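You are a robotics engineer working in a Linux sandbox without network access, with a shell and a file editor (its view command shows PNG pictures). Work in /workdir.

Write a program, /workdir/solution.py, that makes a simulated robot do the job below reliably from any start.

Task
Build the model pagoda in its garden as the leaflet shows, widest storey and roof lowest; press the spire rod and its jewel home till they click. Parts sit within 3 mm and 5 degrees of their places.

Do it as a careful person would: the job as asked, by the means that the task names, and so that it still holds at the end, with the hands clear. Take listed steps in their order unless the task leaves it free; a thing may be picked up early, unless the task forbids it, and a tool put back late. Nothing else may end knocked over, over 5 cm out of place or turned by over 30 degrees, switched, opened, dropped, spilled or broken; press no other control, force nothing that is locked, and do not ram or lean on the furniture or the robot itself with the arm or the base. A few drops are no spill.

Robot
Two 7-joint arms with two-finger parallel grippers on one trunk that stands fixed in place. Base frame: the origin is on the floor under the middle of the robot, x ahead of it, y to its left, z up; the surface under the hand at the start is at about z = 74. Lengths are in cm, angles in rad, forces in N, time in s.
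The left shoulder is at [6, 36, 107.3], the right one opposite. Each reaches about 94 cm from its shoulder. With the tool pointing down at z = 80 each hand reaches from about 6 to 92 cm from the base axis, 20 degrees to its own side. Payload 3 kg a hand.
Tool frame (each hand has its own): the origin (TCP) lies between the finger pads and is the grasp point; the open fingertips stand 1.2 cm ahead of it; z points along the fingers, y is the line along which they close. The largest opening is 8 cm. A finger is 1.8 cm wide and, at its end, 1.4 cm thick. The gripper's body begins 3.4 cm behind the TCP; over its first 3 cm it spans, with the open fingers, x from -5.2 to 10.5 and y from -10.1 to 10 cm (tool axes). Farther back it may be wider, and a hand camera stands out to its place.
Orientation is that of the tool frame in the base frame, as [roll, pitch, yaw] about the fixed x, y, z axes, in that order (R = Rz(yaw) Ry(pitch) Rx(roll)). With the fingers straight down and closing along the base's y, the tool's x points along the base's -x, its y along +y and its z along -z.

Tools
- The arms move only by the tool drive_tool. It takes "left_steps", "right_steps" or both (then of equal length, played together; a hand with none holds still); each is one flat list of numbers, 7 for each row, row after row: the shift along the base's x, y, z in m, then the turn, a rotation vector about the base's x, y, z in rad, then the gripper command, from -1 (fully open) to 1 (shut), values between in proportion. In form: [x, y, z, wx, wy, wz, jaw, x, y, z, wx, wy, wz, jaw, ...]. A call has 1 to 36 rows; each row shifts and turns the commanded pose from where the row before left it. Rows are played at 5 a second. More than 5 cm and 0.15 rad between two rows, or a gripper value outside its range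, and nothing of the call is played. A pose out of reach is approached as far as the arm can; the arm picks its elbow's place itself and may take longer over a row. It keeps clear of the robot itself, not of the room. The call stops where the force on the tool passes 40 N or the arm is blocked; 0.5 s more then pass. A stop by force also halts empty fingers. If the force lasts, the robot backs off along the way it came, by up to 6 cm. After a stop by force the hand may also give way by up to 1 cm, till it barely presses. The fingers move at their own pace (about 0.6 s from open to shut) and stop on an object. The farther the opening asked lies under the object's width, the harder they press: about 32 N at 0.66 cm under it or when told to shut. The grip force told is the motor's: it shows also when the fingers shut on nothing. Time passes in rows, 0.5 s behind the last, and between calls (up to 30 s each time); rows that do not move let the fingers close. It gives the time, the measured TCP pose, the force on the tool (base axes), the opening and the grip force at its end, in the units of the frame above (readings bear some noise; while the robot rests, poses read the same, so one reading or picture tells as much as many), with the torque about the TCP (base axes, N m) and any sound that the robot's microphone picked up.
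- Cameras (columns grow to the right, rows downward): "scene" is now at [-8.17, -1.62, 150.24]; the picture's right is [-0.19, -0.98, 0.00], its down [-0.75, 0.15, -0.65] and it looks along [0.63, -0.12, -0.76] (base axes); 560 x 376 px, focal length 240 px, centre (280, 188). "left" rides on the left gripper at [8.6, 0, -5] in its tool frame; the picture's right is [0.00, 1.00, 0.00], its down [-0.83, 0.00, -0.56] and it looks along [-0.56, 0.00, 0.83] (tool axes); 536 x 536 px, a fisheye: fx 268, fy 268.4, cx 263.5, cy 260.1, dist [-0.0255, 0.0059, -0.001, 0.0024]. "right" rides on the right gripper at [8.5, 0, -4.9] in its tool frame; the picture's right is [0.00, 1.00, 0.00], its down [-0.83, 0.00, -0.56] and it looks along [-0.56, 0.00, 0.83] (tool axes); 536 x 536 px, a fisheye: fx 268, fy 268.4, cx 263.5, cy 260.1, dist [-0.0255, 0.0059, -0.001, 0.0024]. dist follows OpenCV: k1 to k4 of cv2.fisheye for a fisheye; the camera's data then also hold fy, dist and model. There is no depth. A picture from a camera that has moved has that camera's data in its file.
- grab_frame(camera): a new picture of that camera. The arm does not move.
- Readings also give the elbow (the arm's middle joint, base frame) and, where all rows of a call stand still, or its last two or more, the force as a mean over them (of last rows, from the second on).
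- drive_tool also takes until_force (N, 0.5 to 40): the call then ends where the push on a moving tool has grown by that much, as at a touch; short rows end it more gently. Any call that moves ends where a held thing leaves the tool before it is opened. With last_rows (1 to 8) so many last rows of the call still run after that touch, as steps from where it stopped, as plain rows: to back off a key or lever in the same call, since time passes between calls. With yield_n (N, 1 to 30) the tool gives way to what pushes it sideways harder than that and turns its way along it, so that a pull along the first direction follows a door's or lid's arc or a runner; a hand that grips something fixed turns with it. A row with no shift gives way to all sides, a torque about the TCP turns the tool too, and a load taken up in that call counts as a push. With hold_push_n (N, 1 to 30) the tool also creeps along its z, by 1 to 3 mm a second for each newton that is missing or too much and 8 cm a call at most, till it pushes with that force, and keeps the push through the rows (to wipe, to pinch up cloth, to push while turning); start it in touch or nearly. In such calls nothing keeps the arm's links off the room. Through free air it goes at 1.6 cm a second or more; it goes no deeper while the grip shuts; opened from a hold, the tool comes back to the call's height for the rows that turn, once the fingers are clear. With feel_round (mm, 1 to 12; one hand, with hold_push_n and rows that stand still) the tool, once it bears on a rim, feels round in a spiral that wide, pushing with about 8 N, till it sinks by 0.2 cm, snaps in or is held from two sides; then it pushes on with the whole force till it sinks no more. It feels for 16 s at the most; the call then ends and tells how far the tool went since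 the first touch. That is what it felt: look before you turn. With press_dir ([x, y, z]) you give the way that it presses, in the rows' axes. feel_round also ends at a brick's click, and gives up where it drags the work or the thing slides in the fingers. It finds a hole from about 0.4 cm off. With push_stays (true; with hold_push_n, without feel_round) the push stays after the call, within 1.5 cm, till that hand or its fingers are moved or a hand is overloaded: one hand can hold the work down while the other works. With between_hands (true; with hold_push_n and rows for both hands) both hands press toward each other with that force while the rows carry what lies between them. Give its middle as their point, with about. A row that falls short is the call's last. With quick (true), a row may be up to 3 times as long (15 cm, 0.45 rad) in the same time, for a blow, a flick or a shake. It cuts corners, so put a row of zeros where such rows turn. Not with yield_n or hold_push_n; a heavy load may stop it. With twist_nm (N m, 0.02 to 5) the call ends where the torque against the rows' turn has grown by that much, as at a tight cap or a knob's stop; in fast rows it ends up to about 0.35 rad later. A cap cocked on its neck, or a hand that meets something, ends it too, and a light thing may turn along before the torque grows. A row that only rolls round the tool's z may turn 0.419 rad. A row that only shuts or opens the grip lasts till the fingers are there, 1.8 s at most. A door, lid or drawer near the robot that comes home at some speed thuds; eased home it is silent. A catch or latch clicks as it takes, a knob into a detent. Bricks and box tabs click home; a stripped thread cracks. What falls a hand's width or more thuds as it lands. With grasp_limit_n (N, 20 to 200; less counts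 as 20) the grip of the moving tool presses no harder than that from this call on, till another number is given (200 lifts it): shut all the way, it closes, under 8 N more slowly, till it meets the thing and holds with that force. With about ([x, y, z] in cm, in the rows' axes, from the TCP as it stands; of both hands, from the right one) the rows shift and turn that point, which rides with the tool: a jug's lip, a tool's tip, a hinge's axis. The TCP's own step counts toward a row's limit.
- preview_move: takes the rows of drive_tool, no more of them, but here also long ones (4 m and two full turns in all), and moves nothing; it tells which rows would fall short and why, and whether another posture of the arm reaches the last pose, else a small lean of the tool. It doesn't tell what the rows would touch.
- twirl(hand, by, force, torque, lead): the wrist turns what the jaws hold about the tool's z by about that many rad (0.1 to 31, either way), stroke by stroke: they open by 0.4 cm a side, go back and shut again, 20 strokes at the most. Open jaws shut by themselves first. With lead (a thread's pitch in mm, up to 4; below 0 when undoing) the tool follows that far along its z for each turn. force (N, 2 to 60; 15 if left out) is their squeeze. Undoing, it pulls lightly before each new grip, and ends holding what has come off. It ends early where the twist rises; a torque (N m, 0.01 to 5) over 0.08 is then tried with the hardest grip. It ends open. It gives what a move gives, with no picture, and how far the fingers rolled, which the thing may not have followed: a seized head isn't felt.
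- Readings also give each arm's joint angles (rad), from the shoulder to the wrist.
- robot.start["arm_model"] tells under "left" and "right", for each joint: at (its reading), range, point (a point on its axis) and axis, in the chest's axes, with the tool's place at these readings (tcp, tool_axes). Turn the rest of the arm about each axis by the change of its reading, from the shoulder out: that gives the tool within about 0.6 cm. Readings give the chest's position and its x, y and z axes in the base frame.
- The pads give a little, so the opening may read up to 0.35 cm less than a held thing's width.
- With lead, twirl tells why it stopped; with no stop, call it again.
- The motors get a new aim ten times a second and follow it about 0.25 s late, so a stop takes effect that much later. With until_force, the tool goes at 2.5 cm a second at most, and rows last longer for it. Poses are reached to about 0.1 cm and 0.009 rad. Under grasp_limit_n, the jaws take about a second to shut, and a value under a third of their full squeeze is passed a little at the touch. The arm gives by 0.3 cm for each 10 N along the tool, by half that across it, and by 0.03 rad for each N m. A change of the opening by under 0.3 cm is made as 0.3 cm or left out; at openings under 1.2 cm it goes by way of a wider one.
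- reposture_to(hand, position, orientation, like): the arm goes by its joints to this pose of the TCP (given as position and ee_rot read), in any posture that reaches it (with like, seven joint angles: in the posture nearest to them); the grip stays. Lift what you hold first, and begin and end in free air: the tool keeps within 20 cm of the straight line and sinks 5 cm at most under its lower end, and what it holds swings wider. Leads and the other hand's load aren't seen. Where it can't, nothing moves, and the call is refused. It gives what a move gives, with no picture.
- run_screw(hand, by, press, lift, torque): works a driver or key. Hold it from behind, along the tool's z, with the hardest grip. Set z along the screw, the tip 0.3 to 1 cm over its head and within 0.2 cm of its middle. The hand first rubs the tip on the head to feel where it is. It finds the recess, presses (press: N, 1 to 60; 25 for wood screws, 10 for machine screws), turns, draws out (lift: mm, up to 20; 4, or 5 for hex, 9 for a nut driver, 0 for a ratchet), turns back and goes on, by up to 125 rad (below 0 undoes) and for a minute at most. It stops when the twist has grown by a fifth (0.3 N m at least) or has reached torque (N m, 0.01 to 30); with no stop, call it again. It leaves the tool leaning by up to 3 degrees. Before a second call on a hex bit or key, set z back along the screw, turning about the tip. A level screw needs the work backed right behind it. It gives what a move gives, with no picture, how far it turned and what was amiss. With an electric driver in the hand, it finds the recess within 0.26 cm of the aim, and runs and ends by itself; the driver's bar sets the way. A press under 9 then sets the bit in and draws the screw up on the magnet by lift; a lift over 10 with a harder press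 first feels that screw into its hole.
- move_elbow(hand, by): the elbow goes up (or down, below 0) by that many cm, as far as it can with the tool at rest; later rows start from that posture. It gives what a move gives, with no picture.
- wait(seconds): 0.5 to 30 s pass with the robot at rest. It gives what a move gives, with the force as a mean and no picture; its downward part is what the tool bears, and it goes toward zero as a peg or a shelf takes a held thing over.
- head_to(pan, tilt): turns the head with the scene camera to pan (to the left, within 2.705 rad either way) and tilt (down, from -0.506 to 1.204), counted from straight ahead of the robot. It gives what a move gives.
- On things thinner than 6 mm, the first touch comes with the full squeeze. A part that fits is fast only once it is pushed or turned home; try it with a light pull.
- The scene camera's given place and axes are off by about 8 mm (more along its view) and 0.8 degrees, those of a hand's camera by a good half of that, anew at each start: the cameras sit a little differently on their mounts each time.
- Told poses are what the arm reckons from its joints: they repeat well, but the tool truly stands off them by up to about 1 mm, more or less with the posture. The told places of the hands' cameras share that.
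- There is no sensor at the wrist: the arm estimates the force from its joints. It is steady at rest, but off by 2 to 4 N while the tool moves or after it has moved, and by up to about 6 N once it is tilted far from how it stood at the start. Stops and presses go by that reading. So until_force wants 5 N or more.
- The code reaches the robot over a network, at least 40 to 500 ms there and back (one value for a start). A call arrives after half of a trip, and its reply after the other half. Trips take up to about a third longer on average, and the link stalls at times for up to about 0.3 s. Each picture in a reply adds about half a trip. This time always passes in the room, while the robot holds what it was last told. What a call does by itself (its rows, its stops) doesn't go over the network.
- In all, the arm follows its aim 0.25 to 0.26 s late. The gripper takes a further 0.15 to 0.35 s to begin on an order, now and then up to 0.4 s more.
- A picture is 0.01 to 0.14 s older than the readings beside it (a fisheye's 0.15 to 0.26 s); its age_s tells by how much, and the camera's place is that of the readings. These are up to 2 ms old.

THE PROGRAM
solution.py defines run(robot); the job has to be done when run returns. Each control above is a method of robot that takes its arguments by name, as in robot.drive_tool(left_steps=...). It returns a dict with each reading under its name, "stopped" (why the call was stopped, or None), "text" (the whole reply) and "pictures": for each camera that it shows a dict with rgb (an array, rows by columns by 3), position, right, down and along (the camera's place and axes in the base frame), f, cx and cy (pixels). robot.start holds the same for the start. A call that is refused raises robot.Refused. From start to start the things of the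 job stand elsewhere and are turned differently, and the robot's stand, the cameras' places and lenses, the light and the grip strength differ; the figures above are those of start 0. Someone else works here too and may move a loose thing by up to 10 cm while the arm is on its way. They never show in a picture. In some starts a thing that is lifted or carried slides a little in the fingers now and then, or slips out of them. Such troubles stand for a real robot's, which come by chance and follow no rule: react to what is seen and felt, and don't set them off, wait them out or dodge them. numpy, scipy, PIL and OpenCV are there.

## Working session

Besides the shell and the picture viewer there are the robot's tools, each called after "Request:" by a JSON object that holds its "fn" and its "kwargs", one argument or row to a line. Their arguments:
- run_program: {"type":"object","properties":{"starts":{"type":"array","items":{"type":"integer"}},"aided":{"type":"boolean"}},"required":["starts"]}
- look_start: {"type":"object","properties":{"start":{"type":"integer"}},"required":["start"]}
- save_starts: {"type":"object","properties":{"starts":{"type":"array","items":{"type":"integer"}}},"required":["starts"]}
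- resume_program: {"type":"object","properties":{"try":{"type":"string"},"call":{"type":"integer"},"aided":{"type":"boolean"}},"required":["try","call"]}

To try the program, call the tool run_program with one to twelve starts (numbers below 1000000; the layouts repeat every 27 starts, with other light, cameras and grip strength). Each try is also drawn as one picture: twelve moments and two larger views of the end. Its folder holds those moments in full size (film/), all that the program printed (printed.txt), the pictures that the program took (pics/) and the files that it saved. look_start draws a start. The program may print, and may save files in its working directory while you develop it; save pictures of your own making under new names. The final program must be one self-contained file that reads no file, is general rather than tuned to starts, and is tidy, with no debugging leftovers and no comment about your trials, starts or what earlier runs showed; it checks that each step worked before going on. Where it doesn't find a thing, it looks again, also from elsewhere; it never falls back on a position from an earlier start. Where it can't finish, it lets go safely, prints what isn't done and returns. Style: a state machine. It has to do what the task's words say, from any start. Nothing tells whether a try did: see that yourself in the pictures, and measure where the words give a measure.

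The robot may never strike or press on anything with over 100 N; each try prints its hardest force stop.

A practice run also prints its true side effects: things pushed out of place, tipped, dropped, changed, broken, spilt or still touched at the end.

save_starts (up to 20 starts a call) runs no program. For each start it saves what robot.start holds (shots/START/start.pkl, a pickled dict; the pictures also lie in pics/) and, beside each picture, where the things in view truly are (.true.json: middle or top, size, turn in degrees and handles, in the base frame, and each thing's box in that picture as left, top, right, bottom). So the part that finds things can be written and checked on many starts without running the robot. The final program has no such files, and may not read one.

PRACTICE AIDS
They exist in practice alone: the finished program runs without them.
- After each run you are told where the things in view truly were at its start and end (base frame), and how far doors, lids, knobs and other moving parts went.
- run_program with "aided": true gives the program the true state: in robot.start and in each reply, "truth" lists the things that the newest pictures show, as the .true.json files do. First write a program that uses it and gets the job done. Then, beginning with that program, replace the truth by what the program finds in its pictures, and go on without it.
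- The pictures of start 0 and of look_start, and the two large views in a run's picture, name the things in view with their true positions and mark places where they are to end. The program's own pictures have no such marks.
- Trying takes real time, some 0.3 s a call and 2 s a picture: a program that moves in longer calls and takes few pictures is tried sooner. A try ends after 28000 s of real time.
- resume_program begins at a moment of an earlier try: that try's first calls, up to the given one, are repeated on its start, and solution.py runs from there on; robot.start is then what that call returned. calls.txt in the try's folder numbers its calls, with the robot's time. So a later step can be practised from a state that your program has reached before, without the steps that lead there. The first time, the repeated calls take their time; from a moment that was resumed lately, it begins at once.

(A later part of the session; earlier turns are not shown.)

```bash
cd /workdir && cat src/3_vision.py
```

```text
# ---------------------------------------------------------------- pictures

# log(R/G) and log(B/G) of each colour, against the table's
TINTS = [(PLAIN, 0, 0), (SLATE, -0.07, 0.12), (WOOD, 0.15, -0.28), (BROWN, 0.28, -0.2), (RED, 0.55, -0.12),
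         (RED, 1.0, -0.25), (GREEN, -0.24, -0.32), (GREEN, -0.42, -0.3), (GOLD, 0.2, -0.7), (GOLD, 0.3, -1.2)]


def tint_table():
    tints = np.array(TINTS)
    steps = (np.arange(256) - 128) / 64
    grid = np.stack(np.meshgrid(steps, steps, indexing="ij"), -1)
    return tints[length(grid[:, :, None] - tints[:, 1:]).argmin(2), 0].astype(np.uint8)


def likeness_table():
    """How much a pixel's colour (column) speaks for a surface's colour (row)."""
    table = np.full((9, 9), -0.4, np.float32)
    table[:, PLAIN], table[:, STONE], table[:, UNSEEN] = -1, -0.7, 0
    for one, other, likeness in [(STONE, SLATE, 0), (WOOD, BROWN, 0.5), (WOOD, GOLD, 0.2), (GOLD, BROWN, 0.1),
                                 (RED, BROWN, 0.3)]:
        table[one, other] = table[other, one] = likeness
    np.fill_diagonal(table, 1)
    table[UNSEEN] = 0
    return table


TINT_TABLE, LIKENESS = tint_table(), likeness_table()


class Lens:
    """A fisheye's mapping between directions and pixels."""

    def __init__(self, picture):
        self.focal = np.array([picture["f"], picture["fy"]])
        self.centre = np.array([picture["cx"], picture["cy"]])
        self.series = np.r_[np.ravel(picture["dist"])[::-1], 1]
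        self.size = np.array(picture["rgb"].shape[1::-1])
        flat = (np.stack(np.meshgrid(*map(np.arange, self.size)), -1) - self.centre) / self.focal
        bent = angle = length(flat)
        for _ in range(5):
            angle = bent / np.polyval(self.series, angle ** 2)
        self.rays = np.dstack([unit(flat) * np.sin(angle)[..., None], np.cos(angle)]).astype(np.float32)
        self.lit = bent < 1.06
        self.lit[[0, -1]] = self.lit[:, [0, -1]] = False

    def project(self, local):
        angle = np.arctan2(length(local[..., :2]), local[..., 2])
        bent = angle * np.polyval(self.series, np.minimum(angle, 1.5) ** 2)
        return self.centre + self.focal * unit(local[..., :2]) * bent[..., None]


def blocked(eye, points, bodies):
    """Which of the points one of the bodies hides from this eye."""
    reach, sight = length(points - eye), unit(points - eye)
    hidden = np.zeros(len(points), bool)
    for body in bodies:
        middle = body.middle - eye
        nearest = np.clip(sight @ middle, 0, reach)
        near = ~hidden & (length(sight * nearest[:, None] - middle) < body.shape.radius)
        if near.any():
            origin = (eye - body.pose[:3, 3]) @ body.pose[:3, :3]
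            hidden[near] = body.shape.cast(origin, sight[near] @ body.pose[:3, :3], 0.03)[0] < reach[near]
    return hidden


class View:
    """One picture of a hand camera, and where that camera stood."""

    def __init__(self, picture, arm, hands):
        self.arm, self.lens, self.hands = arm, arm.lens, hands
        axes = np.transpose([picture[axis] for axis in ("right", "down", "along")])
        self.told = frame(picture["position"], Rotation.from_matrix(axes).as_rotvec())
        self.drift = np.zeros(6)
        self.pose = self.told @ arm.mount
        self.image = cv2.GaussianBlur(np.ascontiguousarray(picture["rgb"]), (0, 0), 0.6)

    @property
    def eye(self):
        return self.pose[:3, 3]

    def smoothed(self):
        return cv2.GaussianBlur(self.image.astype(np.float32), (0, 0), 0.8) + 4

    @cached_property
    def labels(self):
        """Each pixel's colour class."""
        smooth = self.smoothed()
        rays = self.lens.rays[::6, ::6].reshape(-1, 3) @ self.pose[:3, :3].T
        spots = self.eye + rays * ((self.eye[2] - TABLE) / np.maximum(-rays[:, 2], 1e-3))[:, None]
        colours = smooth[::6, ::6].reshape(-1, 3)
        table = in_work_area(spots) & self.lens.lit[::6, ::6].ravel() & (colours.max(1) < 252)
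        colours = colours[table] if table.sum() > 200 else colours
        tints = np.log(colours[:, ::2] / colours[:, 1:2])
        pale = (abs(tints) < 0.25).all(1) & (colours[:, 1] >= np.percentile(colours[:, 1], 40))
        white = np.median(tints[pale], 0) if pale.any() else 0
        tint = np.log(smooth[..., ::2] / smooth[..., 1:2]) - white
        index = np.clip(tint * 64 + 128.5, 0, 255).astype(np.uint8)
        labels = TINT_TABLE[index[..., 0], index[..., 1]]
        light = np.where(labels == GREEN, np.percentile(colours[:, 1], 80), smooth[..., 1])
        around = cv2.morphologyEx(light[::4, ::4], cv2.MORPH_CLOSE, np.ones((19, 19)))
        dark = light < 0.86 * cv2.resize(around, light.shape[::-1])
        labels[(labels == PLAIN) & dark] = STONE
        labels[smooth.min(2) > 215] = PLAIN
        labels[~self.lens.lit] = UNSEEN
        return labels

    @cached_property
    def ridges(self):
        """For each of eight directions, how clearly each pixel lies on an edge across it."""
        smooth = self.smoothed()
        slopes = np.stack([cv2.Sobel(smooth, -1, *order) / 8 for order in ((1, 0), (0, 1))], -1)
        slopes = np.take_along_axis(slopes, length(slopes).argmax(2)[..., None, None], 2)[:, :, 0]
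        slopes *= 255 / (length(slopes) + 0.025 * smooth[..., 1] + 1)[..., None]
        return np.array([np.uint8(abs(slopes @ np.float32(way[:2]))) for way in circle(1, 0)[:8]])

    def project(self, points):
        return self.lens.project((points - self.eye) @ self.pose[:3, :3])

    def index(self, pixels):
        """Rows and columns of these pixels, kept within the picture."""
        pixels = np.clip(pixels + 0.5, 0, self.lens.size - 1).astype(int)
        return pixels[..., 1], pixels[..., 0]

    def hidden(self, points, bodies):
        """Which of the points lie behind one of the bodies or a hand, or out of the picture."""
        return ~self.lens.lit[self.index(self.project(points))] | blocked(self.eye, points, [*self.hands, *bodies])

    def outline(self, body, others):
        """The body's visible edge points, their pixels, and the edges' normals in the picture."""
        points, tangents = body.shape.outline(placed(inverse(body.pose), self.eye))
        points = placed(body.pose, points)
        pixels = self.project(points)
        along = self.project(points + 0.01 * tangents @ body.pose[:3, :3].T) - pixels
        shown = length(along) * length(points - self.eye) > 0.003 * self.lens.focal[0]
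        shown &= ~self.hidden(points, [body] + [other for other in others if other is not body])
        return points[shown], pixels[shown], unit(along[shown])[:, ::-1] * (-1, 1)

    def render(self, body, step):
        """The pixels, every step, that the body covers; its surface points and colours there."""
        pixels = self.project(placed(body.pose, body.shape.skin[::3]))
        low = np.clip(pixels.min(0) - 6, 0, self.lens.size).astype(int) // step * step
        high = np.clip(pixels.max(0) + 7, 0, self.lens.size).astype(int)
        pixels = np.mgrid[low[0]:high[0]:step, low[1]:high[1]:step].reshape(2, -1).T
        rays = self.lens.rays[pixels[:, 1], pixels[:, 0]] @ self.pose[:3, :3].T
        depth, colours = body.shape.cast(placed(inverse(body.pose), self.eye), rays @ body.pose[:3, :3])
        hit = np.isfinite(depth)
        return pixels[hit], self.eye + rays[hit] * depth[hit, None], colours[hit]

    def face(self, body, others):
        """Some hundred pixels of the body's visible surface, their colours, and their spacing."""
        size = body.shape.radius * self.lens.focal[0] / length(body.middle - self.eye)
        step = max(1, int(size / 11))
        pixels, points, colours = self.render(body, step)
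        shown = ~self.hidden(points, [other for other in others if other is not body])
        return pixels[shown], colours[shown], step

    def probe(self, pixels, normals, reach):
        """The offset of the likeliest edge along each normal, and its contrast."""
        steps = np.arange(-reach - 1, reach + 1.01, 0.25)
        line = pixels[:, None] + steps[:, None] * normals[:, None]
        beside = normals[:, None, ::-1] * (-1, 1)
        profile = sum(cv2.remap(self.image, np.float32(line + k * beside), None, cv2.INTER_CUBIC).astype(np.float32)
                      for k in (-1, 0, 1)) / 3
        slope = cv2.blur(length(profile[:, 4:] - profile[:, :-4]), (3, 1))
        before, here, after, steps = slope[:, :-2], slope[:, 1:-1], slope[:, 2:], steps[3:-3]
        merit = np.sqrt(here) * ((here >= before) & (here > after) & (here > 2.5)) * np.exp(-1.4 * (steps / reach) ** 2)
        best = np.arange(len(pixels)), merit.argmax(1)
        bend = np.minimum(before[best] - 2 * here[best] + after[best], -1e-6)
        offset = steps[best[1]] + np.clip((before[best] - after[best]) / bend, -1, 1) / 8
        return offset, here[best] * (merit[best] > 0)


def in_work_area(points):
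    return ((points[..., :2] > WORK_AREA[0]) & (points[..., :2] < WORK_AREA[1])).all(-1)


# ---------------------------------------------------------------- finding and measuring

@dataclass
class Freedom:
    """Bodies that may move as one, by about these amounts along and about a pose's axes."""
    bodies: list
    anchor: np.ndarray
    sigma: tuple


def resting(body, slack=1.0):
    return Freedom([body], frame(body.middle), (slack, slack, 0.03, 0.006, 0.006, 0.3))


def fit(freedoms, views, others, reaches, calibrate=None):
    """Moves the bodies until their edges lie on those in the pictures.

    Every view but the first may drift a little. With calibrate, an arm, its camera mount is fitted too.
    """
    others = list({*others, *(body for freedom in freedoms for body in freedom.bodies)})
    starts = {body: inverse(freedom.anchor) @ body.pose for freedom in freedoms for body in freedom.bodies}
    sigma = [freedom.sigma for freedom in freedoms] + [(0.05,) * 3 + (0.0015,) * 3] * len(views)
    sigma = np.array(sigma + [(1, 1, 1, 0.02, 0.02, 0.02) if calibrate else (1e-6,) * 6])
    sigma[len(freedoms)] *= 1 if calibrate else 1e-3
    state = np.zeros_like(sigma)
    if calibrate:
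        state[len(freedoms):-1] = [view.drift for view in views]
    mount = calibrate.mount if calibrate else None

    def apply():
        for freedom, twist in zip(freedoms, state):
            for body in freedom.bodies:
                body.pose = freedom.anchor @ frame(twist[:3], twist[3:]) @ starts[body]
        if calibrate:
            calibrate.mount = mount @ frame(state[-1, :3], state[-1, 3:])
        for view, twist in zip(views, state[len(freedoms):]):
            view.pose = view.told @ view.arm.mount @ frame(twist[:3], twist[3:])

    def levers(points, slopes, origin, axes):
        return np.c_[slopes @ axes, np.cross(points - origin, slopes) @ axes]

    apply()
    for reach in reaches:
        rows, offsets, contrasts = [], [], []
        for (f, freedom), (v, view) in product(enumerate(freedoms), enumerate(views)):
            for body in freedom.bodies:
                points, pixels, normals = view.outline(body, others)
                if not len(points):
                    continue
                nudged = view.project(points[:, None] + 0.01 * np.eye(3)) - pixels[:, None]
                slopes = np.einsum("nij,nj->ni", nudged, normals) / 0.01
                axes = freedom.anchor[:3, :3]
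                row = np.zeros((len(points), *state.shape))
                row[:, f] = levers(points, slopes, placed(freedom.anchor, state[f, :3]), axes)
                row[:, -1] = row[:, len(freedoms) + v] = -levers(points, slopes, view.eye, view.pose[:3, :3])
                rows.append(row.reshape(len(points), -1) * sigma.ravel())
                for collected, values in zip((offsets, contrasts), view.probe(pixels, normals, reach)):
                    collected.append(values)
        if not rows:
            return
        rows, offsets, contrasts = np.vstack(rows), np.concatenate(offsets), np.concatenate(contrasts)
        change = np.zeros(state.size)
        for _ in range(6):
            miss = (offsets - rows @ change) / (0.25 * reach)
            weighted = rows.T * (4 * np.minimum(contrasts / 14, 1) / (1 + miss ** 2) ** 2)
            change = np.linalg.solve(weighted @ rows + np.eye(state.size), weighted @ offsets - (state / sigma).ravel())
        state += change.reshape(state.shape) * sigma
        apply()


def agreement(body, views, others):
    """From 0 to 1, how well the pictures bear out the body's edges and colours; None if they hardly show it."""
    support, likeness = [], []
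    for view in views:
        _, pixels, normals = view.outline(body, others)
        if len(pixels) >= 8:
            offset, contrast = view.probe(pixels, normals, 2)
            support.append(np.minimum(contrast / 9, 1) * np.exp(-(offset / 0.8) ** 2))
            pixels, colours, _ = view.face(body, others)
            likeness.append(LIKENESS[colours, view.labels[view.index(pixels)]])
    if not support:
        return None
    likeness = np.concatenate(likeness + [[0]]).mean()
    return np.concatenate(support).mean() * np.clip((1 + likeness) / 1.4, 0, 1)


def search(kind, poses, shifts, views, others):
    """For each pose, the shift at which the kind best matches the pictures; the best matches first."""
    matches = []
    for pose in poses:
        body = Body(kind, pose)
        score = np.zeros(len(shifts))
        for view in views:
            strides = np.array([1, view.lens.size[0]])
            slide = (view.project(body.middle + shifts) - view.project(body.middle)).round().astype(int) @ strides
            pixels, colours, _ = view.face(body, others)
            thin = slice(None, None, 1 + len(pixels) // 150)
            if len(pixels):
                seen = view.labels.take(slide[:, None] + pixels[thin] @ strides, mode="clip")
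                score += 0.5 * LIKENESS.take(seen + len(LIKENESS) * colours[thin]).mean(1)
            _, pixels, normals = view.outline(body, others)
            thin = slice(None, None, 1 + len(pixels) // 100)
            if len(pixels):
                ways = (np.arctan2(normals[:, 1], normals[:, 0]) * 8 / np.pi).round().astype(int) % 8
                places = ways * view.labels.size + pixels.round().astype(int) @ strides
                score += view.ridges.take(slide[:, None] + places[thin], mode="clip").mean(1) / 255
        body.pose, body.quality = frame(shifts[score.argmax()]) @ pose, score.max()
        matches.append(body)
    return sorted(matches, key=lambda match: -match.quality)


def best_fit(matches, views, others, freedom=resting):
    """Fits each of the matches; gives the one that the pictures bear out best."""
    for body in matches:
        fit([freedom(body)], views, others, (4, 3, 2, 1.5))
        body.quality = agreement(body, views, others) or 0
    return max(matches, key=lambda match: match.quality, default=None)


def grid(axes, reach, step):
    """Shifts within reach along two axes."""
    steps = np.arange(-round(reach / step), round(reach / step) + 1) * step
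    return np.array(list(product(steps, steps))) @ axes
```

```bash
cd /workdir && cat src/4_arms.py
```

```text
# ---------------------------------------------------------------- arms

OPEN = 8.0
CAMERA = np.array([8.6, 0.0, -5.5])
PALM_BOXES = [((-2.5, -10.1, -6.5), (2.5, 10.1, -3.4)), ((-3.3, -10.1, -11.0), (3.3, 10.1, -6.5)),
              ((-5.2, -1.8, -8.5), (-2.5, 1.8, -4.4))]
CAMERA_BOXES = [((7.0, -1.8, -9.0), (10.7, 1.8, -4.4)), ((2.5, -1.6, -12.0), (9.0, 1.6, -6.5))]
LINK_RADIUS = 6.5


def finger_boxes(opening):
    inner = opening / 2
    boxes = [((-0.9, inner, -1.1), (0.9, inner + 1.4, 1.2)),
             ((-1.0, inner + 0.3, -3.4), (1.0, inner + 2.7, -1.1))]
    return boxes + [((a[0], -b[1], a[2]), (b[0], -a[1], b[2])) for a, b in boxes]


def hand_boxes(opening):
    return finger_boxes(opening) + PALM_BOXES + CAMERA_BOXES


@lru_cache(maxsize=32)
def hand_kind(opening, with_camera):
    """A hand as a thing that hides others from a camera."""
    shape = Shape()
    boxes = finger_boxes(opening) + PALM_BOXES + [((-6, -6, -27), (6, 6, -11))] + CAMERA_BOXES * with_camera
    for box in boxes:
        shape.solid(UNSEEN, box_corners(*box))
    return Kind("hand", shape.finish(), UNSEEN, 1)


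def box_gap(tools, boxes, spheres):
    """For each tool pose, the room between its boxes and the table or the nearest sphere."""
    corners = np.vstack([box_corners(*box) for box in boxes])
    gaps = (tools[:, 2, :3] @ corners.T).min(1) + tools[:, 2, 3] - TABLE
    low, high = np.array(boxes, np.float32).transpose(1, 0, 2)
    for i, tool in enumerate(tools):
        local = (spheres[:, :3] - tool[:3, 3]) @ tool[:3, :3]
        outside = np.maximum(low.min(0) - local, local - high.max(0)).max(1)
        near = outside < spheres[:, 3] + 3
        if near.any():
            local = local[near, None].astype(np.float32)
            room = length(np.maximum(np.maximum(low - local, local - high), 0)).min(1)
            gaps[i] = min(gaps[i], (room - spheres[near, 3]).min())
    return gaps


class Arm:
    """One arm: its kinematics, its latest readings and what it holds."""

    def __init__(self, side, start):
        model = start["arm_model"][side]
        chest = frame(start["chest position"])
        chest[:3, :3] = np.transpose(start["chest axes"])
        self.side = side
        self.sign = 1 if side == "left" else -1
        self.zero = np.array(model["at"])
        self.limits = np.array(model["range"]).T
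        self.points = placed(chest, model["point"])
        self.axes = unit(np.array(model["axis"]) @ chest[:3, :3].T)
        self.tool = chest @ frame(model["tcp"], Rotation.from_matrix(np.transpose(model["tool_axes"])).as_rotvec())
        self.park = pointing((42, 46 * self.sign, TABLE + 28))
        self.lens = Lens(start["pictures"][side])
        self.mount = np.eye(4)
        self.asked = OPEN
        self.load = None
        self.grip = None
        self.read(start)
        self.aim = self.pose

    def read(self, reply):
        turn = Rotation.from_euler("xyz", reply[self.side + "_ee_rot"]).as_rotvec()
        self.pose = frame(reply[self.side + "_position"], turn)
        self.joints = np.array(reply[self.side + "_joint angles"])
        self.opening = reply[self.side + "_opening"]
        self.force = np.array(reply[self.side + "_force"])
        if self.load:
            self.load.pose = self.pose @ self.grip

    def forward(self, joints):
        """Tool poses, joint axes and joint points for rows of joint angles."""
        moved = np.tile(np.eye(4), (len(joints), 1, 1))
        axes, points = [], []
        for axis, point, angle in zip(self.axes, self.points, (joints - self.zero).T):
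            axes.append(moved[:, :3, :3] @ axis)
            points.append(moved[:, :3, :3] @ point + moved[:, :3, 3])
            cross, angle = np.cross(np.eye(3), axis), angle[:, None, None]
            turn = np.eye(3) + np.sin(angle) * cross + (1 - np.cos(angle)) * (cross @ cross)
            moved[:, :3, :3] = moved[:, :3, :3] @ turn
            moved[:, :3, 3] = points[-1] - moved[:, :3, :3] @ point
        return moved @ self.tool, np.stack(axes, 1), np.stack(points, 1)

    def solve(self, tools):
        """Joint angles for tool poses, and how much each strains the arm: inf if out of reach."""
        offset = tools[:, :2, 3] - 15 * tools[:, :2, 2] - self.points[0, :2]
        bearing = np.arctan2(offset[:, 1], offset[:, 0])
        joints = np.tile([0, 0.4, 0, 1.8, 0, 1.0, 0], (len(tools), 1))
        joints[:, 0] = bearing
        joints[:, 6] = bearing - np.arctan2(-tools[:, 0, 1], tools[:, 1, 1])
        for step in range(26):
            poses, axes, points = self.forward(joints)
            twist = np.cross(poses[:, :3, :3], tools[:, :3, :3], axis=1).sum(2) / 2
            error = np.c_[(tools[:, :3, 3] - poses[:, :3, 3]) / 30, twist]
            slope = np.concatenate([np.cross(axes, poses[:, None, :3, 3] - points) / 30, axes], 2)
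            settle = -joints * [0, 0, 0.4, 0, 0.1, 0, 0] * (step < 14)
            wanted = error - np.einsum("nij,ni->nj", slope, settle)
            pull = np.linalg.solve(slope.transpose(0, 2, 1) @ slope + (0.004 if step < 14 else 0.0005) * np.eye(6), wanted[..., None])
            change = (slope @ pull)[..., 0] + settle
            joints += change / np.maximum(1, abs(change).max(1) / 0.5)[:, None]
            joints[:, :6] = joints[:, :6].clip(*self.limits[:, :6])
        middle = self.limits[:, 6].mean()
        joints[:, 6] = middle + wrapped(joints[:, 6] - middle)
        low, high = np.array([[-2.5, -1.0, -1.0, 0.55, -2.2, -0.4, self.limits[0, 6] + 0.1],
                              [2.5, 1.9, 1.0, 2.92, 2.2, 2.6, self.limits[1, 6] - 0.1]])
        spare = np.minimum(joints - low, high - joints)
        reached = (length(error) < 0.004) & (spare.min(1) > 0)
        return joints, np.where(reached, (np.maximum(0.4 - spare, 0) ** 2).sum(1) * 6, np.inf)

    def spin_to(self, joints):
        """How far the tool turns about itself on the joints' direct way to these angles."""
        poses = self.forward(np.linspace(self.joints, joints, 12))[0]
        yaws = np.unwrap([swing_and_yaw(pose)[1] for pose in poses])
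        return yaws[-1] - yaws[0]

    def links(self, joints):
        """Middles of the spheres that cover wrist and forearm."""
        poses, _, points = self.forward(joints)
        wrist = [poses[:, :3, 3] - back * poses[:, :3, 2] for back in (15, 21)]
        forearm = [points[:, 5] + s * (points[:, 3] - points[:, 5]) for s in (0, 0.2, 0.4, 0.6, 0.8)]
        return np.stack(wrist + forearm, 1)

    def link_gap(self, joints, spheres):
        links = self.links(joints)
        gaps = links[..., 2].min(1) - TABLE
        tall = spheres[spheres[:, 2] + spheres[:, 3] > links[..., 2].min() - LINK_RADIUS - 3][::3]
        if len(tall):
            gaps = np.minimum(gaps, [(length(row[:, None] - tall[:, :3]) - tall[:, 3]).min() for row in links])
        return gaps - LINK_RADIUS

    def blind(self, own):
        """The hand as it hides things from its own camera or from the other one."""
        return Body(hand_kind(round(self.opening, 1), not own), self.pose)

    def spheres(self):
        """This arm as an obstacle for the other one."""
        grids = [np.array(list(product(*[np.linspace(a, b, int((b - a) / 1.7) + 2) for a, b in zip(*box)])))
                 for box in hand_boxes(self.opening)]
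        hand = placed(self.pose, np.vstack(grids))
        links = np.repeat(self.links(self.joints[None])[0], 3, axis=0)
        return np.vstack([np.c_[hand, np.full(len(hand), 0.5)], np.c_[links, np.full(len(links), LINK_RADIUS)]])


def rows_for(start, poses, opening):
    rows = []
    for last, pose in zip([start] + poses, poses):
        rows += [*(pose[:3, 3] - last[:3, 3]) / 100, *turn_between(last, pose), 1 - opening / 4]
    return [float(number) for number in rows]


class Rig:
    """Moves the arms and takes their pictures."""

    def __init__(self, robot):
        self.robot = robot
        self.arms = [Arm(side, robot.start) for side in ("right", "left")]
        self.clicked = False

    def other(self, arm):
        return self.arms[arm is self.arms[0]]

    def read(self, reply):
        """Takes in a reply's readings; tells whether its move went through."""
        for arm in self.arms:
            arm.read(reply)
        self.clicked |= any(word in str(reply.get("heard")) for word in ("snap", "click"))
        return not reply["stopped"] and not any("out of reach" in key for key in reply)

    def drive(self, arm, poses, **guard):
        """Leads the tool through these poses; tells whether it got to the last."""
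        rows, goal = rows_for(arm.aim, poses + poses[-1:], arm.asked), poses[-1]
        calls = (self.robot.drive_tool(**{arm.side + "_steps": rows[first:first + 36 * 7]}, **guard)
                 for first in range(0, len(rows), 36 * 7))
        arrived = all(map(self.read, calls))
        miss = arm.pose[:3, 3] - goal[:3, 3]
        arm.aim = arm.pose
        if arrived and length(miss) < 1.5:
            # The commanded pose lasts from call to call, so only a share of a small miss is made up for.
            arm.aim = frame(goal[:3, 3] + 0.35 * miss, 0.35 * turn_between(goal, arm.pose)) @ frame(-goal[:3, 3]) @ goal
        return arrived and length(miss) < 1.5

    def creep(self, arm, goal, stride=0.45, force=8):
        """A slow straight move that ends at a touch."""
        return self.drive(arm, straight(arm.aim, goal, stride), until_force=force)

    def set_jaws(self, arm, opening):
        arm.asked = min(opening, OPEN)
        self.drive(arm, [arm.aim] * 3)

    def look(self, arm):
        picture = self.robot.grab_frame(camera=arm.side)["pictures"][arm.side]
        return View(picture, arm, [each.blind(each is arm) for each in self.arms])

    def route(self, arm, goal, spheres):
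        """The lowest clear way to a pose, as legs up, across and down; None if there is none."""
        joints, strain = arm.solve(goal[None])
        if np.isinf(strain[0]):
            return None
        spin = arm.spin_to(joints[0])
        boxes = hand_boxes(arm.opening) + finger_boxes(max(arm.asked, arm.opening))
        loaded, lowest, stride = boxes, TABLE + 11.5, 4.5
        if arm.load:
            corners = placed(arm.grip, arm.load.shape.corners)
            loaded = boxes + [(corners.min(0), corners.max(0))]
            lowest, stride = TABLE + 5 + length(arm.grip[:3, 3]), 3.5
        for height in np.arange(lowest, TABLE + 42, 2.0):
            start, end = [lifted(max(height - pose[2, 3], 0)) @ pose for pose in (arm.pose, goal)]
            legs = [straight(arm.pose, start, 3), sweep(start, end, spin, stride), straight(end, goal, 3)]
            across = np.array([start] + sweep(start, end, spin, 1.5))
            if box_gap(across, loaded, spheres).min() < 1.5:
                continue
            if box_gap(np.array(legs[0] + legs[2]), boxes, spheres).min() < 0.3:
                return None
            if arm.link_gap(arm.solve(across[::2])[0], spheres).min() > 1:
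                return [leg for leg in legs if len(leg) > 1]
        return None

    def allowed(self, arm, legs):
        """Asks the robot whether it can follow these legs."""
        poses = [pose for leg in legs for pose in leg[::-1][::4][::-1]]
        if not poses:
            return True
        reply = self.robot.preview_move(**{arm.side + "_steps": rows_for(arm.pose, poses, arm.asked)})
        return not any("fall short" in key for key in reply)

    def travel(self, arm, goal, spheres):
        """Goes to a pose through free air; tells whether it got there."""
        legs = self.route(arm, goal, np.vstack([spheres, self.other(arm).spheres()]))
        if legs is None or not self.allowed(arm, legs):
            return False
        poses = [pose for leg in legs for pose in leg + leg[-1:]]
        return not poses or self.drive(arm, poses)


def vantage(target, yaw, rise, distance, tilt):
    """The tool pose whose camera looks at a point along this yaw, from this far and this steeply."""
    tool = pointing((0, 0, 0), yaw, tilt)
    eye = target + distance * np.array([-np.cos(rise) * np.cos(yaw), -np.cos(rise) * np.sin(yaw), np.sin(rise)])
    return frame(eye - tool[:3, :3] @ CAMERA) @ tool
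```

```bash
cd /workdir && cat src/5_scene.py
```

```text
# ---------------------------------------------------------------- what is on the table

LEVEL = np.eye(3)[:2]


def patches(mask):
    """The pixels of each connected patch of a mask, the largest first."""
    count, numbers, stats, _ = cv2.connectedComponentsWithStats(mask.astype(np.uint8))
    found = []
    for number in 1 + np.argsort(-stats[1:, cv2.CC_STAT_AREA])[:40]:
        left, top, wide, high, _ = stats[number]
        found.append(np.argwhere(numbers[top:top + high, left:left + wide] == number)[:, ::-1] + (left, top))
    return found


def spots_at(view, pixels, height):
    """Where the rays through these pixels come down to this height."""
    rays = view.lens.rays[view.index(pixels)] @ view.pose[:3, :3].T
    return view.eye + rays * ((view.eye[2] - height) / np.maximum(-rays[..., 2], 0.05))[..., None]


def spot_garden(view):
    """The garden as one picture shows it, or None."""
    lawns = [patch for patch in patches(view.labels == GREEN)[:2] if len(patch) > 1500]
    poses = []
    for lawn, ground in product(lawns, TABLE + np.linspace(-1.5, 1.5, 11)):
        (x, y), _, angle = cv2.minAreaRect(np.float32(spots_at(view, lawn, ground + LAWN)[:, :2]))
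        poses += [frame((x, y, ground)) @ yawed(angle * DEGREE + side * QUARTER) for side in range(4)]
    matches = search(GARDEN, poses, grid(LEVEL, 1.2, 0.12), [view], [])[:4]
    for garden in matches:
        fit([Freedom([garden], frame(garden.middle), (1, 1, 1, 0.02, 0.02, 0.05))], [view], [], (5, 4, 3, 2, 2))
        garden.quality = in_work_area(garden.middle) and agreement(garden, [view], []) or 0
    return max((garden for garden in matches if garden.quality > 0.5), key=lambda match: match.quality, default=None)


def calibrate(arm, garden, sightings):
    """Fits the arm's camera mount, so that views from all sides agree on where the garden is."""
    views = [view for view, _ in sightings]
    for view, seen in sightings:
        drift = inverse(view.told @ arm.mount) @ garden.pose @ inverse(seen.pose) @ view.pose
        view.drift = np.r_[drift[:3, 3], turn_between(np.eye(4), drift)]
    for reaches in (3, 2), (4, 3, 2, 2, 1.5):
        fit([Freedom([garden], frame(garden.middle), (2, 2, 1, 0.01, 0.01, 0.05))], views, [], reaches, arm)
        for view in views:
            view.drift = np.zeros(6)


def spot_leaflet(views, garden):
    """The leaflet, found by its green plan of the garden, or None."""
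    plan = placed(pitched(0.6), (0, -15, 5))
    matches = []
    for view in views:
        for patch in patches(view.labels == GREEN)[:6]:
            spot = spots_at(view, patch.mean(0), TABLE + plan[2])
            if len(patch) > 150 and spot[0] > garden.middle[0] + 15 and length(spot - view.eye) < 45:
                poses = [frame(spot) @ yawed(yaw * DEGREE) @ frame(-plan) for yaw in range(-15, 16, 3)]
                matches += search(LEAFLET, poses, grid(LEVEL, 3, 0.25), [view], [])[:1]
    matches = sorted(matches, key=lambda match: -match.quality)[:3]
    for leaflet in matches:
        near = views_of(placed(leaflet.pose, plan), views, [], 4)
        fit([Freedom([leaflet], leaflet.pose, (1, 1, 0.2, 0.005, 0.05, 0.1))], near, [], (5, 4, 3, 2))
        leaflet.quality = agreement(leaflet, near, []) or 0
    return max((match for match in matches if match.quality > 0.3), key=lambda match: match.quality, default=None)


CLUES = {WOOD: [RACK, *ROOFS[:4]], RED: STOREYS, GREEN: [TREE], GOLD: [ROOFS[4], ROD, DOME, RINGS, JEWEL],
         STONE: [LANTERN, STAIR]}
LEAST_AREA = {WOOD: 3, RED: 2, GREEN: 2.5, GOLD: 0.7, STONE: 4.5}
PLAUSIBLE, CONVINCING = 0.45, 0.56


@dataclass(eq=False)
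class Clue:
    """A patch of colour that no known thing explains."""
    view: View
    colour: int
    pixels: np.ndarray

    def __post_init__(self):
        self.centre = self.pixels.mean(0)
        self.spot = spots_at(self.view, self.centre, TABLE + (4 if self.colour == GREEN else 1.5))
        self.distance = length(self.spot - self.view.eye)
        self.area = len(self.pixels) * (self.distance / self.view.lens.focal[0]) ** 2

    def covered_by(self, body):
        if length(self.spot - body.middle) > 25:
            return np.zeros(len(self.pixels), bool)
        solid, backdrop = silhouettes(self.view, [body])
        return grown(solid | backdrop & (self.colour == WOOD), 7)[self.view.index(self.pixels)]


def grown(mask, size):
    return cv2.dilate(np.uint8(mask), np.ones((size, size))) > 0


def silhouettes(view, bodies):
    """Masks of where the bodies show, and of the lawn and the rack, on which other things may lie."""
    masks = np.zeros((2, *view.labels.shape), bool)
    for body in bodies:
        pixels, _, colours = view.render(body, 3)
        backdrop = (colours == body.kind.colour) & (body.kind in (GARDEN, RACK))
        masks[backdrop.astype(int), pixels[:, 1], pixels[:, 0]] = True
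    return grown(masks[0], 3), grown(masks[1], 3)


def clues_in(view, colours, bodies):
    solid, backdrop = silhouettes(view, [*bodies, *view.hands])
    for colour in colours:
        mask = (view.labels == colour) & ~grown(solid | backdrop & (colour in (WOOD, GREEN)), 7)
        if colour == STONE:
            light = np.log(view.smoothed()[..., 1])
            mask &= cv2.GaussianBlur(abs(light - cv2.GaussianBlur(light, (0, 0), 2.2)), (0, 0), 2) > 0.016
            mask &= ~grown(solid, 15) & ~(grown(backdrop, 15) & grown(~backdrop, 9))
        mask = cv2.morphologyEx(np.uint8(mask), cv2.MORPH_OPEN, np.ones((4, 4) if colour in (WOOD, STONE) else (2, 2)))
        for patch in patches(cv2.morphologyEx(mask, cv2.MORPH_CLOSE, np.ones((5, 5)))):
            yield Clue(view, colour, patch)


def views_of(point, views, others, most=3):
    """The nearest views that show this point."""
    views = sorted(views, key=lambda view: length(view.eye - point))
    return [view for view in views if not view.hidden(point[None], others)[0]][:most]


def guesses(kind, clue, others):
    """Groups of resting poses that would put a thing of this kind under the clue."""
    grounds = [TABLE]
    for body in others:
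        if body.kind in (GARDEN, RACK) and kind.shape.radius < 6:
            top = TABLE + (LAWN if body.kind is GARDEN else body.shape.high[2])
            local = placed(inverse(body.pose), spots_at(clue.view, clue.centre, top + 1))
            if (abs(local[:2]) < body.shape.high[:2] + 2).all():
                grounds.append(top)
    for tip, ground in product(kind.tips, grounds):
        if kind is ROD and not tip:
            if ground == TABLE:
                continue
            ground -= 1.1
        period = 2 * np.pi if tip else 2 * np.pi / kind.fold if kind.fold else 0.01
        reach = kind.shape.radius if tip else length(kind.shape.high[:2])
        height = placed(kind.rest(tip, 0, 0, 0, ground), kind.shape.middle)[2] + (kind in ROOFS)
        x, y, _ = spots_at(clue.view, clue.centre, height)
        yield [kind.rest(tip, x, y, yaw, ground) for yaw in np.arange(0, period, np.clip(0.5 / reach, 0.03, 0.3))]


def identify(clue, views, others):
    """The thing that best explains a clue, or None."""
    views = [clue.view] + [view for view in views_of(clue.spot, views, []) if view is not clue.view][:2]
    spread = np.ptp(spots_at(clue.view, clue.pixels, TABLE + 1.5)[:, :2], axis=0).max()
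    taken = np.array([other.middle for other in others if other.kind in PARTS] + [(0, 0, 0)])
    best, best_merit = None, 0
    for kind in CLUES[clue.colour]:
        if clue.colour == WOOD and (kind is RACK) != (clue.area > 45):
            continue
        reach = np.clip(spread / 2 - 0.5 * kind.shape.radius, 0.9, 3.5) + (kind is RACK or clue.colour == STONE)
        for poses in guesses(kind, clue, others):
            shifts = grid(LEVEL, reach, 0.2)
            shifts = shifts[length(placed(poses[0], kind.shape.middle) + shifts[:, None] - taken).min(1) > 1.5]
            if len(shifts):
                body = best_fit(search(kind, poses, shifts, views[:2], others)[:8 if kind is TREE else 2], views, others)
                covered = clue.covered_by(body).mean()
                merit = body.quality * (0.6 + 0.4 * covered)
                if merit > best_merit and covered > 0.25 and length(body.middle - taken).min() > 1.3:
                    best, best_merit = body, merit
    return best


def overlap(one, other):
    """Whether the core of one body would lie well inside the other."""
    core = placed(inverse(other.pose) @ one.pose, (one.shape.skin + one.shape.middle) / 2)
    top = np.minimum(other.shape.high, (99, 99, LAWN if other.kind is GARDEN else 99))
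    return other.kind is not LEAFLET and ((core > other.shape.low) & (core < top)).all(1).mean() > 0.3


class Scene:
    """What is known of the things in the room."""

    def __init__(self, garden):
        self.garden = garden
        self.bodies = [garden]
        self.middle = garden.middle[:2]

    def on_table(self, spot):
        return (abs(spot[:2] - self.middle - (1.5, 0)) < (36, 62)).all()

    def add(self, body):
        """Takes in a body unless a likelier one fills its place; tells whether it did."""
        rivals = [other for other in self.bodies if overlap(body, other) or body.kind is other.kind is RACK]
        if any(rival.built or rival.kind is GARDEN or rival.quality > body.quality for rival in rivals):
            return False
        self.bodies = [other for other in self.bodies if other not in rivals] + [body]
        return True

    def all_of(self, kind):
        return [body for body in self.bodies if body.kind is kind]

    def lacks(self, colour):
        return any(len(self.all_of(kind)) < kind.count for kind in CLUES[colour])

    def discover(self, views, reach=42):
        """Adds the missing things that these views show."""
        for colours in (WOOD,), (RED, GREEN, GOLD), (STONE,):
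            colours = [colour for colour in colours if self.lacks(colour)]
            clues = [clue for view in views if colours for clue in clues_in(view, colours, self.bodies)]
            while clues := [clue for clue in clues if self.lacks(clue.colour) and clue.distance < reach
                            and self.on_table(clue.spot) and LEAST_AREA[clue.colour] < clue.area < 200]:
                clue = min(clues, key=lambda clue: clue.distance - 3 * np.sqrt(clue.area))
                body = identify(clue, views, self.bodies)
                if body and body.quality > CONVINCING and self.add(body):
                    rests = [(each, each.pixels[~each.covered_by(body)]) for each in clues]
                    clues = [Clue(each.view, each.colour, rest) for each, rest in rests
                             if 0.25 * len(each.pixels) < len(rest) <= len(each.pixels) - (each is clue)]
                else:
                    clues.remove(clue)

    def review(self, views, reach=24):
        """Corrects the loose things that these views show well, and forgets those that are gone."""
        for body in [body for body in self.bodies if body.kind in PARTS and not body.built and not body.held]:
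            others = [other for other in self.bodies if other is not body]
            skin = placed(body.pose, body.shape.skin)
            near = [view for view in views
                    if length(view.eye - body.middle) < reach and view.hidden(skin, others).mean() < 0.4]
            if near:
                poses = [turned_about(body.middle, (0, 0, yaw)) @ body.pose for yaw in (0, -0.12, 0.12)]
                matches = search(body.kind, poses, grid(LEVEL, 0.6, 0.1), near, others)[:1]
                match = best_fit([Body(body.kind, body.pose), *matches], near, others)
                body.pose, body.quality = match.pose, match.quality
                if body.quality < PLAUSIBLE:
                    self.bodies.remove(body)

    def spheres(self, without=()):
        return np.vstack([body.spheres() for body in self.bodies if body not in without and not body.held])
```

```bash
cd /workdir && cat src/6_plans.py src/7_states.py && cat solution.py rec.py dbg.py build.sh
```

```text
# ---------------------------------------------------------------- plans

SPARE_OPENING = 1.3


@dataclass(eq=False)
class Slot:
    """A place in the model."""
    kind: Kind
    base: "Slot"             # the slot of the part that takes it
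    seat: np.ndarray         # its pose on that part
    depth: float             # how far it slides home
    drop: float = 0.0        # how far above its seat it is let go
    snaps: bool = False
    body: Body = None
    tries: int = 0

    @property
    def pose(self):
        return self.base.body.pose @ self.seat


def leaflet_steps(garden):
    ground = Slot(GARDEN, None, np.eye(4), 0, body=garden)
    sockets = [(TREE, TREE_SEAT), (STAIR, STAIR_SEAT)] + [(LANTERN, seat) for seat in LANTERN_SEATS]
    slots = [Slot(kind, ground, frame(seat), LAWN + 0.02 - seat[2]) for kind, seat in sockets]
    below, seat, depth = ground, frame(PAGODA_SEAT), 1.04
    for storey, roof in zip(STOREYS, ROOFS):
        slots.append(Slot(storey, below, seat, depth))
        slots.append(Slot(roof, slots[-1], lifted(STOREY_HEIGHT - PLUG_LENGTH), PLUG_LENGTH))
        below, seat, depth = slots[-1], lifted(ROOF_DECK), 1.12
    rod, bare = Slot(ROD, below, lifted(CAP_TOP - ROD_DEPTH), ROD_DEPTH, snaps=True), ROD_LENGTH - ROD_DEPTH
    return slots + [rod, Slot(DOME, rod, lifted(ROD_DEPTH), bare, drop=1.3),
                    Slot(RINGS, rod, lifted(ROD_DEPTH + DOME_HEIGHT), bare - DOME_HEIGHT),
                    Slot(JEWEL, rod, lifted(ROD_LENGTH - JEWEL_DEPTH), JEWEL_DEPTH, snaps=True)]


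@lru_cache(maxsize=None)
def holds_on(kind):
    """Tool poses on a part, by side and style, with the width between the pads and a cost for each."""
    pad = np.array(list(product(np.linspace(-0.7, 0.7, 8), [-6], np.linspace(-0.9, 1.0, 16))))
    styles = [(tilt * DEGREE, shift * way) for tilt in np.arange(-97.5, 98, 7.5) for shift in kind.shifts
              for way in ((np.sign(tilt),) if tilt else (1, -1) if shift else (1,))]
    tools, widths, costs = [], [], []
    for side, (tilt, shift) in product(range(kind.sides), styles):
        width, floor = (values[side % len(values)] for values in (kind.widths, kind.floors))
        height = floor + 1.2 * abs(np.cos(tilt)) + 0.9 * abs(np.sin(tilt))
        tool = yawed(2 * np.pi * side / kind.sides) @ pointing((-shift, 0, height), 0, tilt)
        touch = kind.shape.cast(placed(tool, pad), np.tile(tool[:3, 1], (len(pad), 1)))[0].min()
        tools.append(tool)
        widths.append(width)
        costs.append(0.9 * abs(shift) / np.sqrt(width / 2) if 6 - touch > width / 2 - 0.1 else np.inf)
    return [np.reshape(values, (kind.sides, len(styles), *np.shape(values[0]))) for values in (tools, widths, costs)]


def reach_costs(arm, kind, pose, spheres, usable, picking):
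    """For each hold, how awkward it is for the arm with the part at this pose; inf where it can't be done."""
    holds, widths, _ = holds_on(kind)
    tools = pose @ holds
    tilts = np.arccos(np.clip(-tools[..., 2, 2], -1, 1)) / (30 * DEGREE)
    usable = usable & (abs(tools[..., 2, 1]) < 0.12) & (tilts < (1.9 if picking else 3.3))
    costs = np.full(usable.shape, np.inf)
    if not usable.any():
        return costs
    tools, widths, tilts = tools[usable], widths[usable], tilts[usable]
    joints, cost = arm.solve(tools)
    cost = np.maximum(cost, arm.solve(lifted(4.5) @ tools)[1])
    cost += tilts + 0.3 * tilts ** 2 if picking else 0.3 * tilts
    spheres = spheres[length(spheres[:, :2] - pose[:2, 3]) < 45]
    own = Body(kind, pose).spheres()
    for i in np.flatnonzero(np.isfinite(cost)):
        way = np.array([lifted(height) @ tools[i] for height in (0, 1.5, 4)])
        fingers = finger_boxes(widths[i]) + finger_boxes(widths[i] + SPARE_OPENING)
        finger_gap = box_gap(way, fingers, spheres).min()
        palm_gap = min(box_gap(way, PALM_BOXES + CAMERA_BOXES, spheres).min(),
                       box_gap(way[:1], PALM_BOXES + CAMERA_BOXES, own)[0] + 0.8,
                       arm.link_gap(joints[i:i + 1], spheres)[0])
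        if finger_gap < 0.05 or palm_gap < 0.5:
            cost[i] = np.inf
        cost[i] += 2 * max(0.6 - finger_gap, 0) + max(1.7 - palm_gap, 0)
    costs[usable] = cost
    return costs


@dataclass
class Transfer:
    """One arm takes a body by a hold and puts it down at a pose: in a slot, or else on the table."""
    arm: Arm
    body: Body
    hold: np.ndarray
    width: float
    target: np.ndarray
    slot: Slot
    cost: float


class Planner:
    """Chooses arm and hold, and where to set a part down when one hold won't do."""

    def __init__(self, arms, scene):
        self.arms, self.scene = arms, scene
        self.failures = []

    def shun(self, arm, tool):
        """Makes tool poses like this one less likely to be chosen again."""
        self.failures.append((arm, tool))

    def costs(self, arm, body, pose, usable, picking):
        costs = reach_costs(arm, body.kind, pose, self.scene.spheres([body]), usable, picking)
        tools = pose @ holds_on(body.kind)[0]
        for failed_arm, tool in self.failures:
            if failed_arm is arm:
                near = length(tools[..., :3, 3] - tool[:3, 3]) < 2.5
                costs += 3 * near * np.exp(-((tools[..., :3, :3] - tool[:3, :3]) ** 2).sum((2, 3)) / 0.3)
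        return costs

    def picks(self, body, pose):
        costs = holds_on(body.kind)[2]
        return [(arm, costs + self.costs(arm, body, pose, np.isfinite(costs), True)) for arm in self.arms]

    def transfer(self, body, picks, target, slot=None):
        """The best way to bring a body to a target, or to a pose that looks the same; None if there is none."""
        kind, best = body.kind, None
        holds, widths, _ = holds_on(kind)
        steps = range(0, kind.sides, kind.sides // (kind.fold or kind.sides)) if lean(target) < 0.5 else [0]
        for arm, pick in picks:
            usable = np.isfinite(pick)
            place = self.costs(arm, body, target, np.any([np.roll(usable, step, 0) for step in steps], 0), False)
            totals = np.array([pick + np.roll(place, -step, 0) for step in steps])
            step, side, style = np.unravel_index(totals.argmin(), totals.shape)
            if totals.min() < (best.cost if best else np.inf):
                turned = target @ yawed(2 * np.pi * steps[step] / kind.sides)
                best = Transfer(arm, body, holds[side, style], widths[side, style], turned, slot, totals.min())
        return best

    def free_spots(self, body, near):
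        """Spots on the table with room for this body and a hand: handy ones near a point come first."""
        spheres = self.scene.spheres([body])[::4]
        spots = np.array(list(product(np.arange(38, 72, 2.5), self.scene.middle[1] + np.arange(-40, 41, 2.5))))
        room = np.array([length(spheres[:, :2] - spot).min() for spot in spots]) - body.shape.radius
        costs = length(spots - near[:2]) / 12 + abs(spots[:, 0] - 52) / 10 + np.maximum(7 - room, 0)
        chosen = []
        for spot in spots[room > 2][np.argsort(costs[room > 2])]:
            if len(chosen) < 3 and all(length(spot - other) > 12 for other in chosen):
                chosen.append(spot)
        return chosen

    def rests(self, body, near):
        """Poses at which the body might be set down: upright ones first, then lying as it does now."""
        kind = body.kind
        tips = [0] * (kind is not ROD) + [tip for tip in kind.tips[1:] if abs(tip - lean(body.pose)) < 0.4]
        for tip, spot in product(tips, self.free_spots(body, near)):
            yaws = range(0, 360, 45) if tip else range(0, 360, 90) if kind.fold == 1 else (0, 45) if kind.fold else (0,)
            for yaw in yaws:
                yield kind.rest(tip, *spot, yaw * DEGREE)

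    def by_way_of_table(self, body, picks, slot):
        for rest in self.rests(body, (body.middle + slot.pose[:3, 3]) / 2):
            first = self.transfer(body, picks, rest)
            if first and self.transfer(body, self.picks(body, first.target), slot.pose, slot):
                return first
        return None

    def making_room(self, body):
        """A transfer that clears a neighbour out of the way of a body."""
        skin = body.spheres()[::5, None, :3]
        gaps = {other: length(other.spheres()[::3, :3] - skin).min() for other in self.scene.bodies
                if other.kind in PARTS and other.kind is not ROD and not other.built and other is not body}
        for other in sorted((other for other in gaps if gaps[other] < 9), key=gaps.get):
            picks = self.picks(other, other.pose)
            for rest in self.rests(other, other.middle):
                if length(rest[:2, 3] - body.middle[:2]) > 14 and (transfer := self.transfer(other, picks, rest)):
                    return transfer
        return None

    def plan(self, slot):
        """The next transfer towards filling this slot, or None."""
        bodies = sorted((body for body in self.scene.all_of(slot.kind) if not body.built), key=lambda body: -body.quality)
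        picks = {body: self.picks(body, body.pose) for body in bodies[:slot.kind.count]}
        direct = filter(None, (self.transfer(body, picks[body], slot.pose, slot) for body in picks))
        return (min(direct, key=lambda transfer: transfer.cost, default=None)
                or next(filter(None, (self.by_way_of_table(body, picks[body], slot) for body in picks)), None)
                or next(filter(None, map(self.making_room, picks)), None))
# ---------------------------------------------------------------- the job

# Yaw, rise and tilt in degrees of the views round the garden, for the right arm; the left one's are mirrored.
CALIBRATION_VIEWS = [(0, 50, 0), (-55, 68, -15), (90, 35, 25), (172, 58, -5), (50, 70, -20)]


class Job:
    """The state machine. Each state is a method that returns the next one."""

    def __init__(self, robot):
        self.rig = Rig(robot)
        self.scene = self.planner = self.slot = self.transfer = None
        self.slots, self.views = [], []

    def obstacles(self, *without):
        return self.scene.spheres(without) if self.scene else np.zeros((0, 4))

    def park(self, arm):
        return length(arm.pose[:3, 3] - arm.park[:3, 3]) < 2 or self.rig.travel(arm, arm.park, self.obstacles())

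    def look_from(self, arm, poses):
        """Views from those of the poses that the arm can get to."""
        self.park(self.rig.other(arm))
        return [self.rig.look(arm) for pose in poses if self.rig.travel(arm, pose, self.obstacles())]

    def find_garden(self):
        for arm in self.rig.arms:
            for pose in [arm.pose] + [pointing((50, y * arm.sign, TABLE + 28)) for y in (0, 25, 50)]:
                for view in self.look_from(arm, [pose]):
                    if garden := spot_garden(view):
                        self.scene = Scene(garden)
                        return self.calibrate
        return self.finish

    def calibrate(self):
        garden = self.scene.garden
        for arm in self.rig.arms[::-1]:
            centre = garden.middle + (0, 2 * arm.sign, 0)
            views = self.look_from(arm, [vantage(centre, -arm.sign * yaw * DEGREE, rise * DEGREE, 22, tilt * DEGREE)
                                         for yaw, rise, tilt in CALIBRATION_VIEWS])
            sightings = [(view, seen) for view in views if (seen := spot_garden(view))]
            if len(sightings) > 1:
                calibrate(arm, garden, sightings)
            self.views += views
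        self.slots = leaflet_steps(garden)
        self.planner = Planner(self.rig.arms, self.scene)
        return self.survey

    def survey(self):
        for arm in self.rig.arms:
            y = self.scene.middle[1] + arm.sign * np.array([13, 13, 39, 39])
            self.views += self.look_from(arm, [pointing((*spot, TABLE + 20)) for spot in zip((45, 73, 73, 45), y)])
        self.scene.bodies += filter(None, [spot_leaflet(self.views, self.scene.garden)])
        self.scene.discover(self.views)
        self.views = []
        return self.finish

    def finish(self):
        return None


def run(robot):
    job = Job(robot)
    state = job.find_garden
    while state:
        state = state()
import sys; sys.path.insert(0,'/workdir')
from sol import *
from rec import Recorder
import pickle,time
def run(robot):
    robot=Recorder(robot); job=Job(robot); state=job.find_garden
    while state: state=state()
    pickle.dump(dict(bodies=[(b.kind.name,b.pose,b.quality) for b in job.scene.bodies],mounts=[a.mount for a in job.rig.arms]),open('scene.pkl','wb'))
    print('lacks',[k.name for k in PARTS if len(job.scene.all_of(k))!=k.count],round(time.process_time()))
"""dev only: records the robot's replies, and plays them back"""
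import pickle,copy,cv2,glob,re,numpy as np
class Recorder:
    def __init__(s,robot):
        s.robot=robot; s.start=robot.start; s.Refused=robot.Refused; s.f=open('log.pkl','wb'); pickle.dump(('start',{},robot.start),s.f); s.n=0; s.last=robot.start; s.truth=robot.start.get('truth')
    def __getattr__(s,name):
        def call(**kw):
            try: r=getattr(s.robot,name)(**kw)
            except s.Refused as e:
                pickle.dump((name,kw,e.args),s.f); s.f.flush(); raise
            s.n+=1; q=dict(r)
            if 't' in r: s.last=r
            if r.get('pictures'): q['pictures']={k:{**v,'rgb':cv2.imencode('.png',v['rgb'],[cv2.IMWRITE_PNG_COMPRESSION,1])[1]} for k,v in r['pictures'].items()}; s.truth=r.get('truth')
            pickle.dump((name,kw,q),s.f); s.f.flush(); return r
        return call
def entries(run):
    f=open(f'/workdir/runs/{run}/log.pkl','rb'); out=[]
    while True:
        try: out.append(pickle.load(f))
        except Exception: return out
def decoded(r):
    r=dict(r)
    if r.get('pictures'): r['pictures']={k:{**v,'rgb':v['rgb'] if v['rgb'].ndim==3 else cv2.imdecode(v['rgb'],1)} for k,v in r['pictures'].items()}
    return r
class End(BaseException): pass
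class Player:
    class Refused(Exception): pass
    def __init__(s,run,stop=10**9): s.log=entries(run); s.start=s.last=s.log[0][2]; s.n=0; s.stop=stop; s.truth=None
    def __getattr__(s,name):
        def call(**kw):
            s.n+=1
            if s.n>=min(len(s.log),s.stop): raise End('end of log')
            n,k,r=s.log[s.n]
            if n!=name: raise End(f'call {s.n}: {name} instead of {n}')
            if isinstance(r,tuple): raise s.Refused(*r)
            if 't' in r: s.last=r
            if r.get('pictures'): s.truth=r.get('truth')
            return decoded(r)
        return call
def views(run):
    import sol
    p=Player(run); rig=sol.Rig(p); out=[]
    for i,(n,k,r) in enumerate(p.log):
        if n=='grab_frame' and k['camera']!='scene':
            p.n=i-1; v=rig.look(rig.arms[k['camera']=='left']); v.call=i; v.truth=r.get('truth'); out.append(v)
        elif isinstance(r,dict) and 'left_position' in r: rig.read(r)
    return rig,out
import cv2,numpy as np,pickle,time
import sol
from sol import *
np.set_printoptions(precision=2,suppress=True,linewidth=170)
PAL=np.array([[235,235,235],[0,0,255],[0,200,255],[130,190,230],[0,160,0],[140,80,40],[130,130,130],[30,60,110],[0,0,0]],np.uint8)
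def sheet(ims,name,cols=3):
    ims=list(ims)
    while len(ims)%cols: ims.append(np.zeros_like(ims[0]))
    cv2.imwrite(name,np.vstack([np.hstack(ims[i:i+cols]) for i in range(0,len(ims),cols)]))
def draw(view,bodies,others=(),size=536,crop=None,text='',labels=False,pad=14):
    P=[(b,)+view.outline(b,list(others)+list(bodies))[1:] for b in bodies]
    if crop is not None:
        uv=np.vstack([view.project(placed(b.pose,b.shape.corners)) for b in crop]); c=(uv.min(0)+uv.max(0))/2; h=min(268,(uv.max(0)-uv.min(0)).max()/2+pad)
    else: c=np.array([268,268.]); h=268
    k=-size/2/h; M=np.array([[k,0,size/2-k*c[0]],[0,k,size/2-k*c[1]]])
    im=cv2.warpAffine(PAL[view.labels] if labels else view.image[:,:,::-1],M,(size,size),flags=cv2.INTER_CUBIC)
    if not labels: im=cv2.convertScaleAbs(im,alpha=min(2.2,225/max(np.percentile(im,92),1)))
    for b,uv,n in P:
        if not len(uv): continue
        r,g=view.probe(uv,n,1.5)
        for q,a,s in zip(uv*k+M[:,2],r,g): cv2.circle(im,tuple(int(v) for v in np.round(q*16)),18 if abs(k)>1.5 else 8,(0,255,0) if s>0 and abs(a)<0.6 else (255,0,255),-1,cv2.LINE_AA,4)
    cv2.putText(im,text,(3,12),0,.42,(0,0,0),3); cv2.putText(im,text,(3,12),0,.42,(0,255,255))
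    return im
class Still:
    def __init__(s,start): s.start=start
    def grab_frame(s,camera): return s.start
#!/bin/bash
cd /workdir; cat src/[0-9]_*.py > sol.py
```

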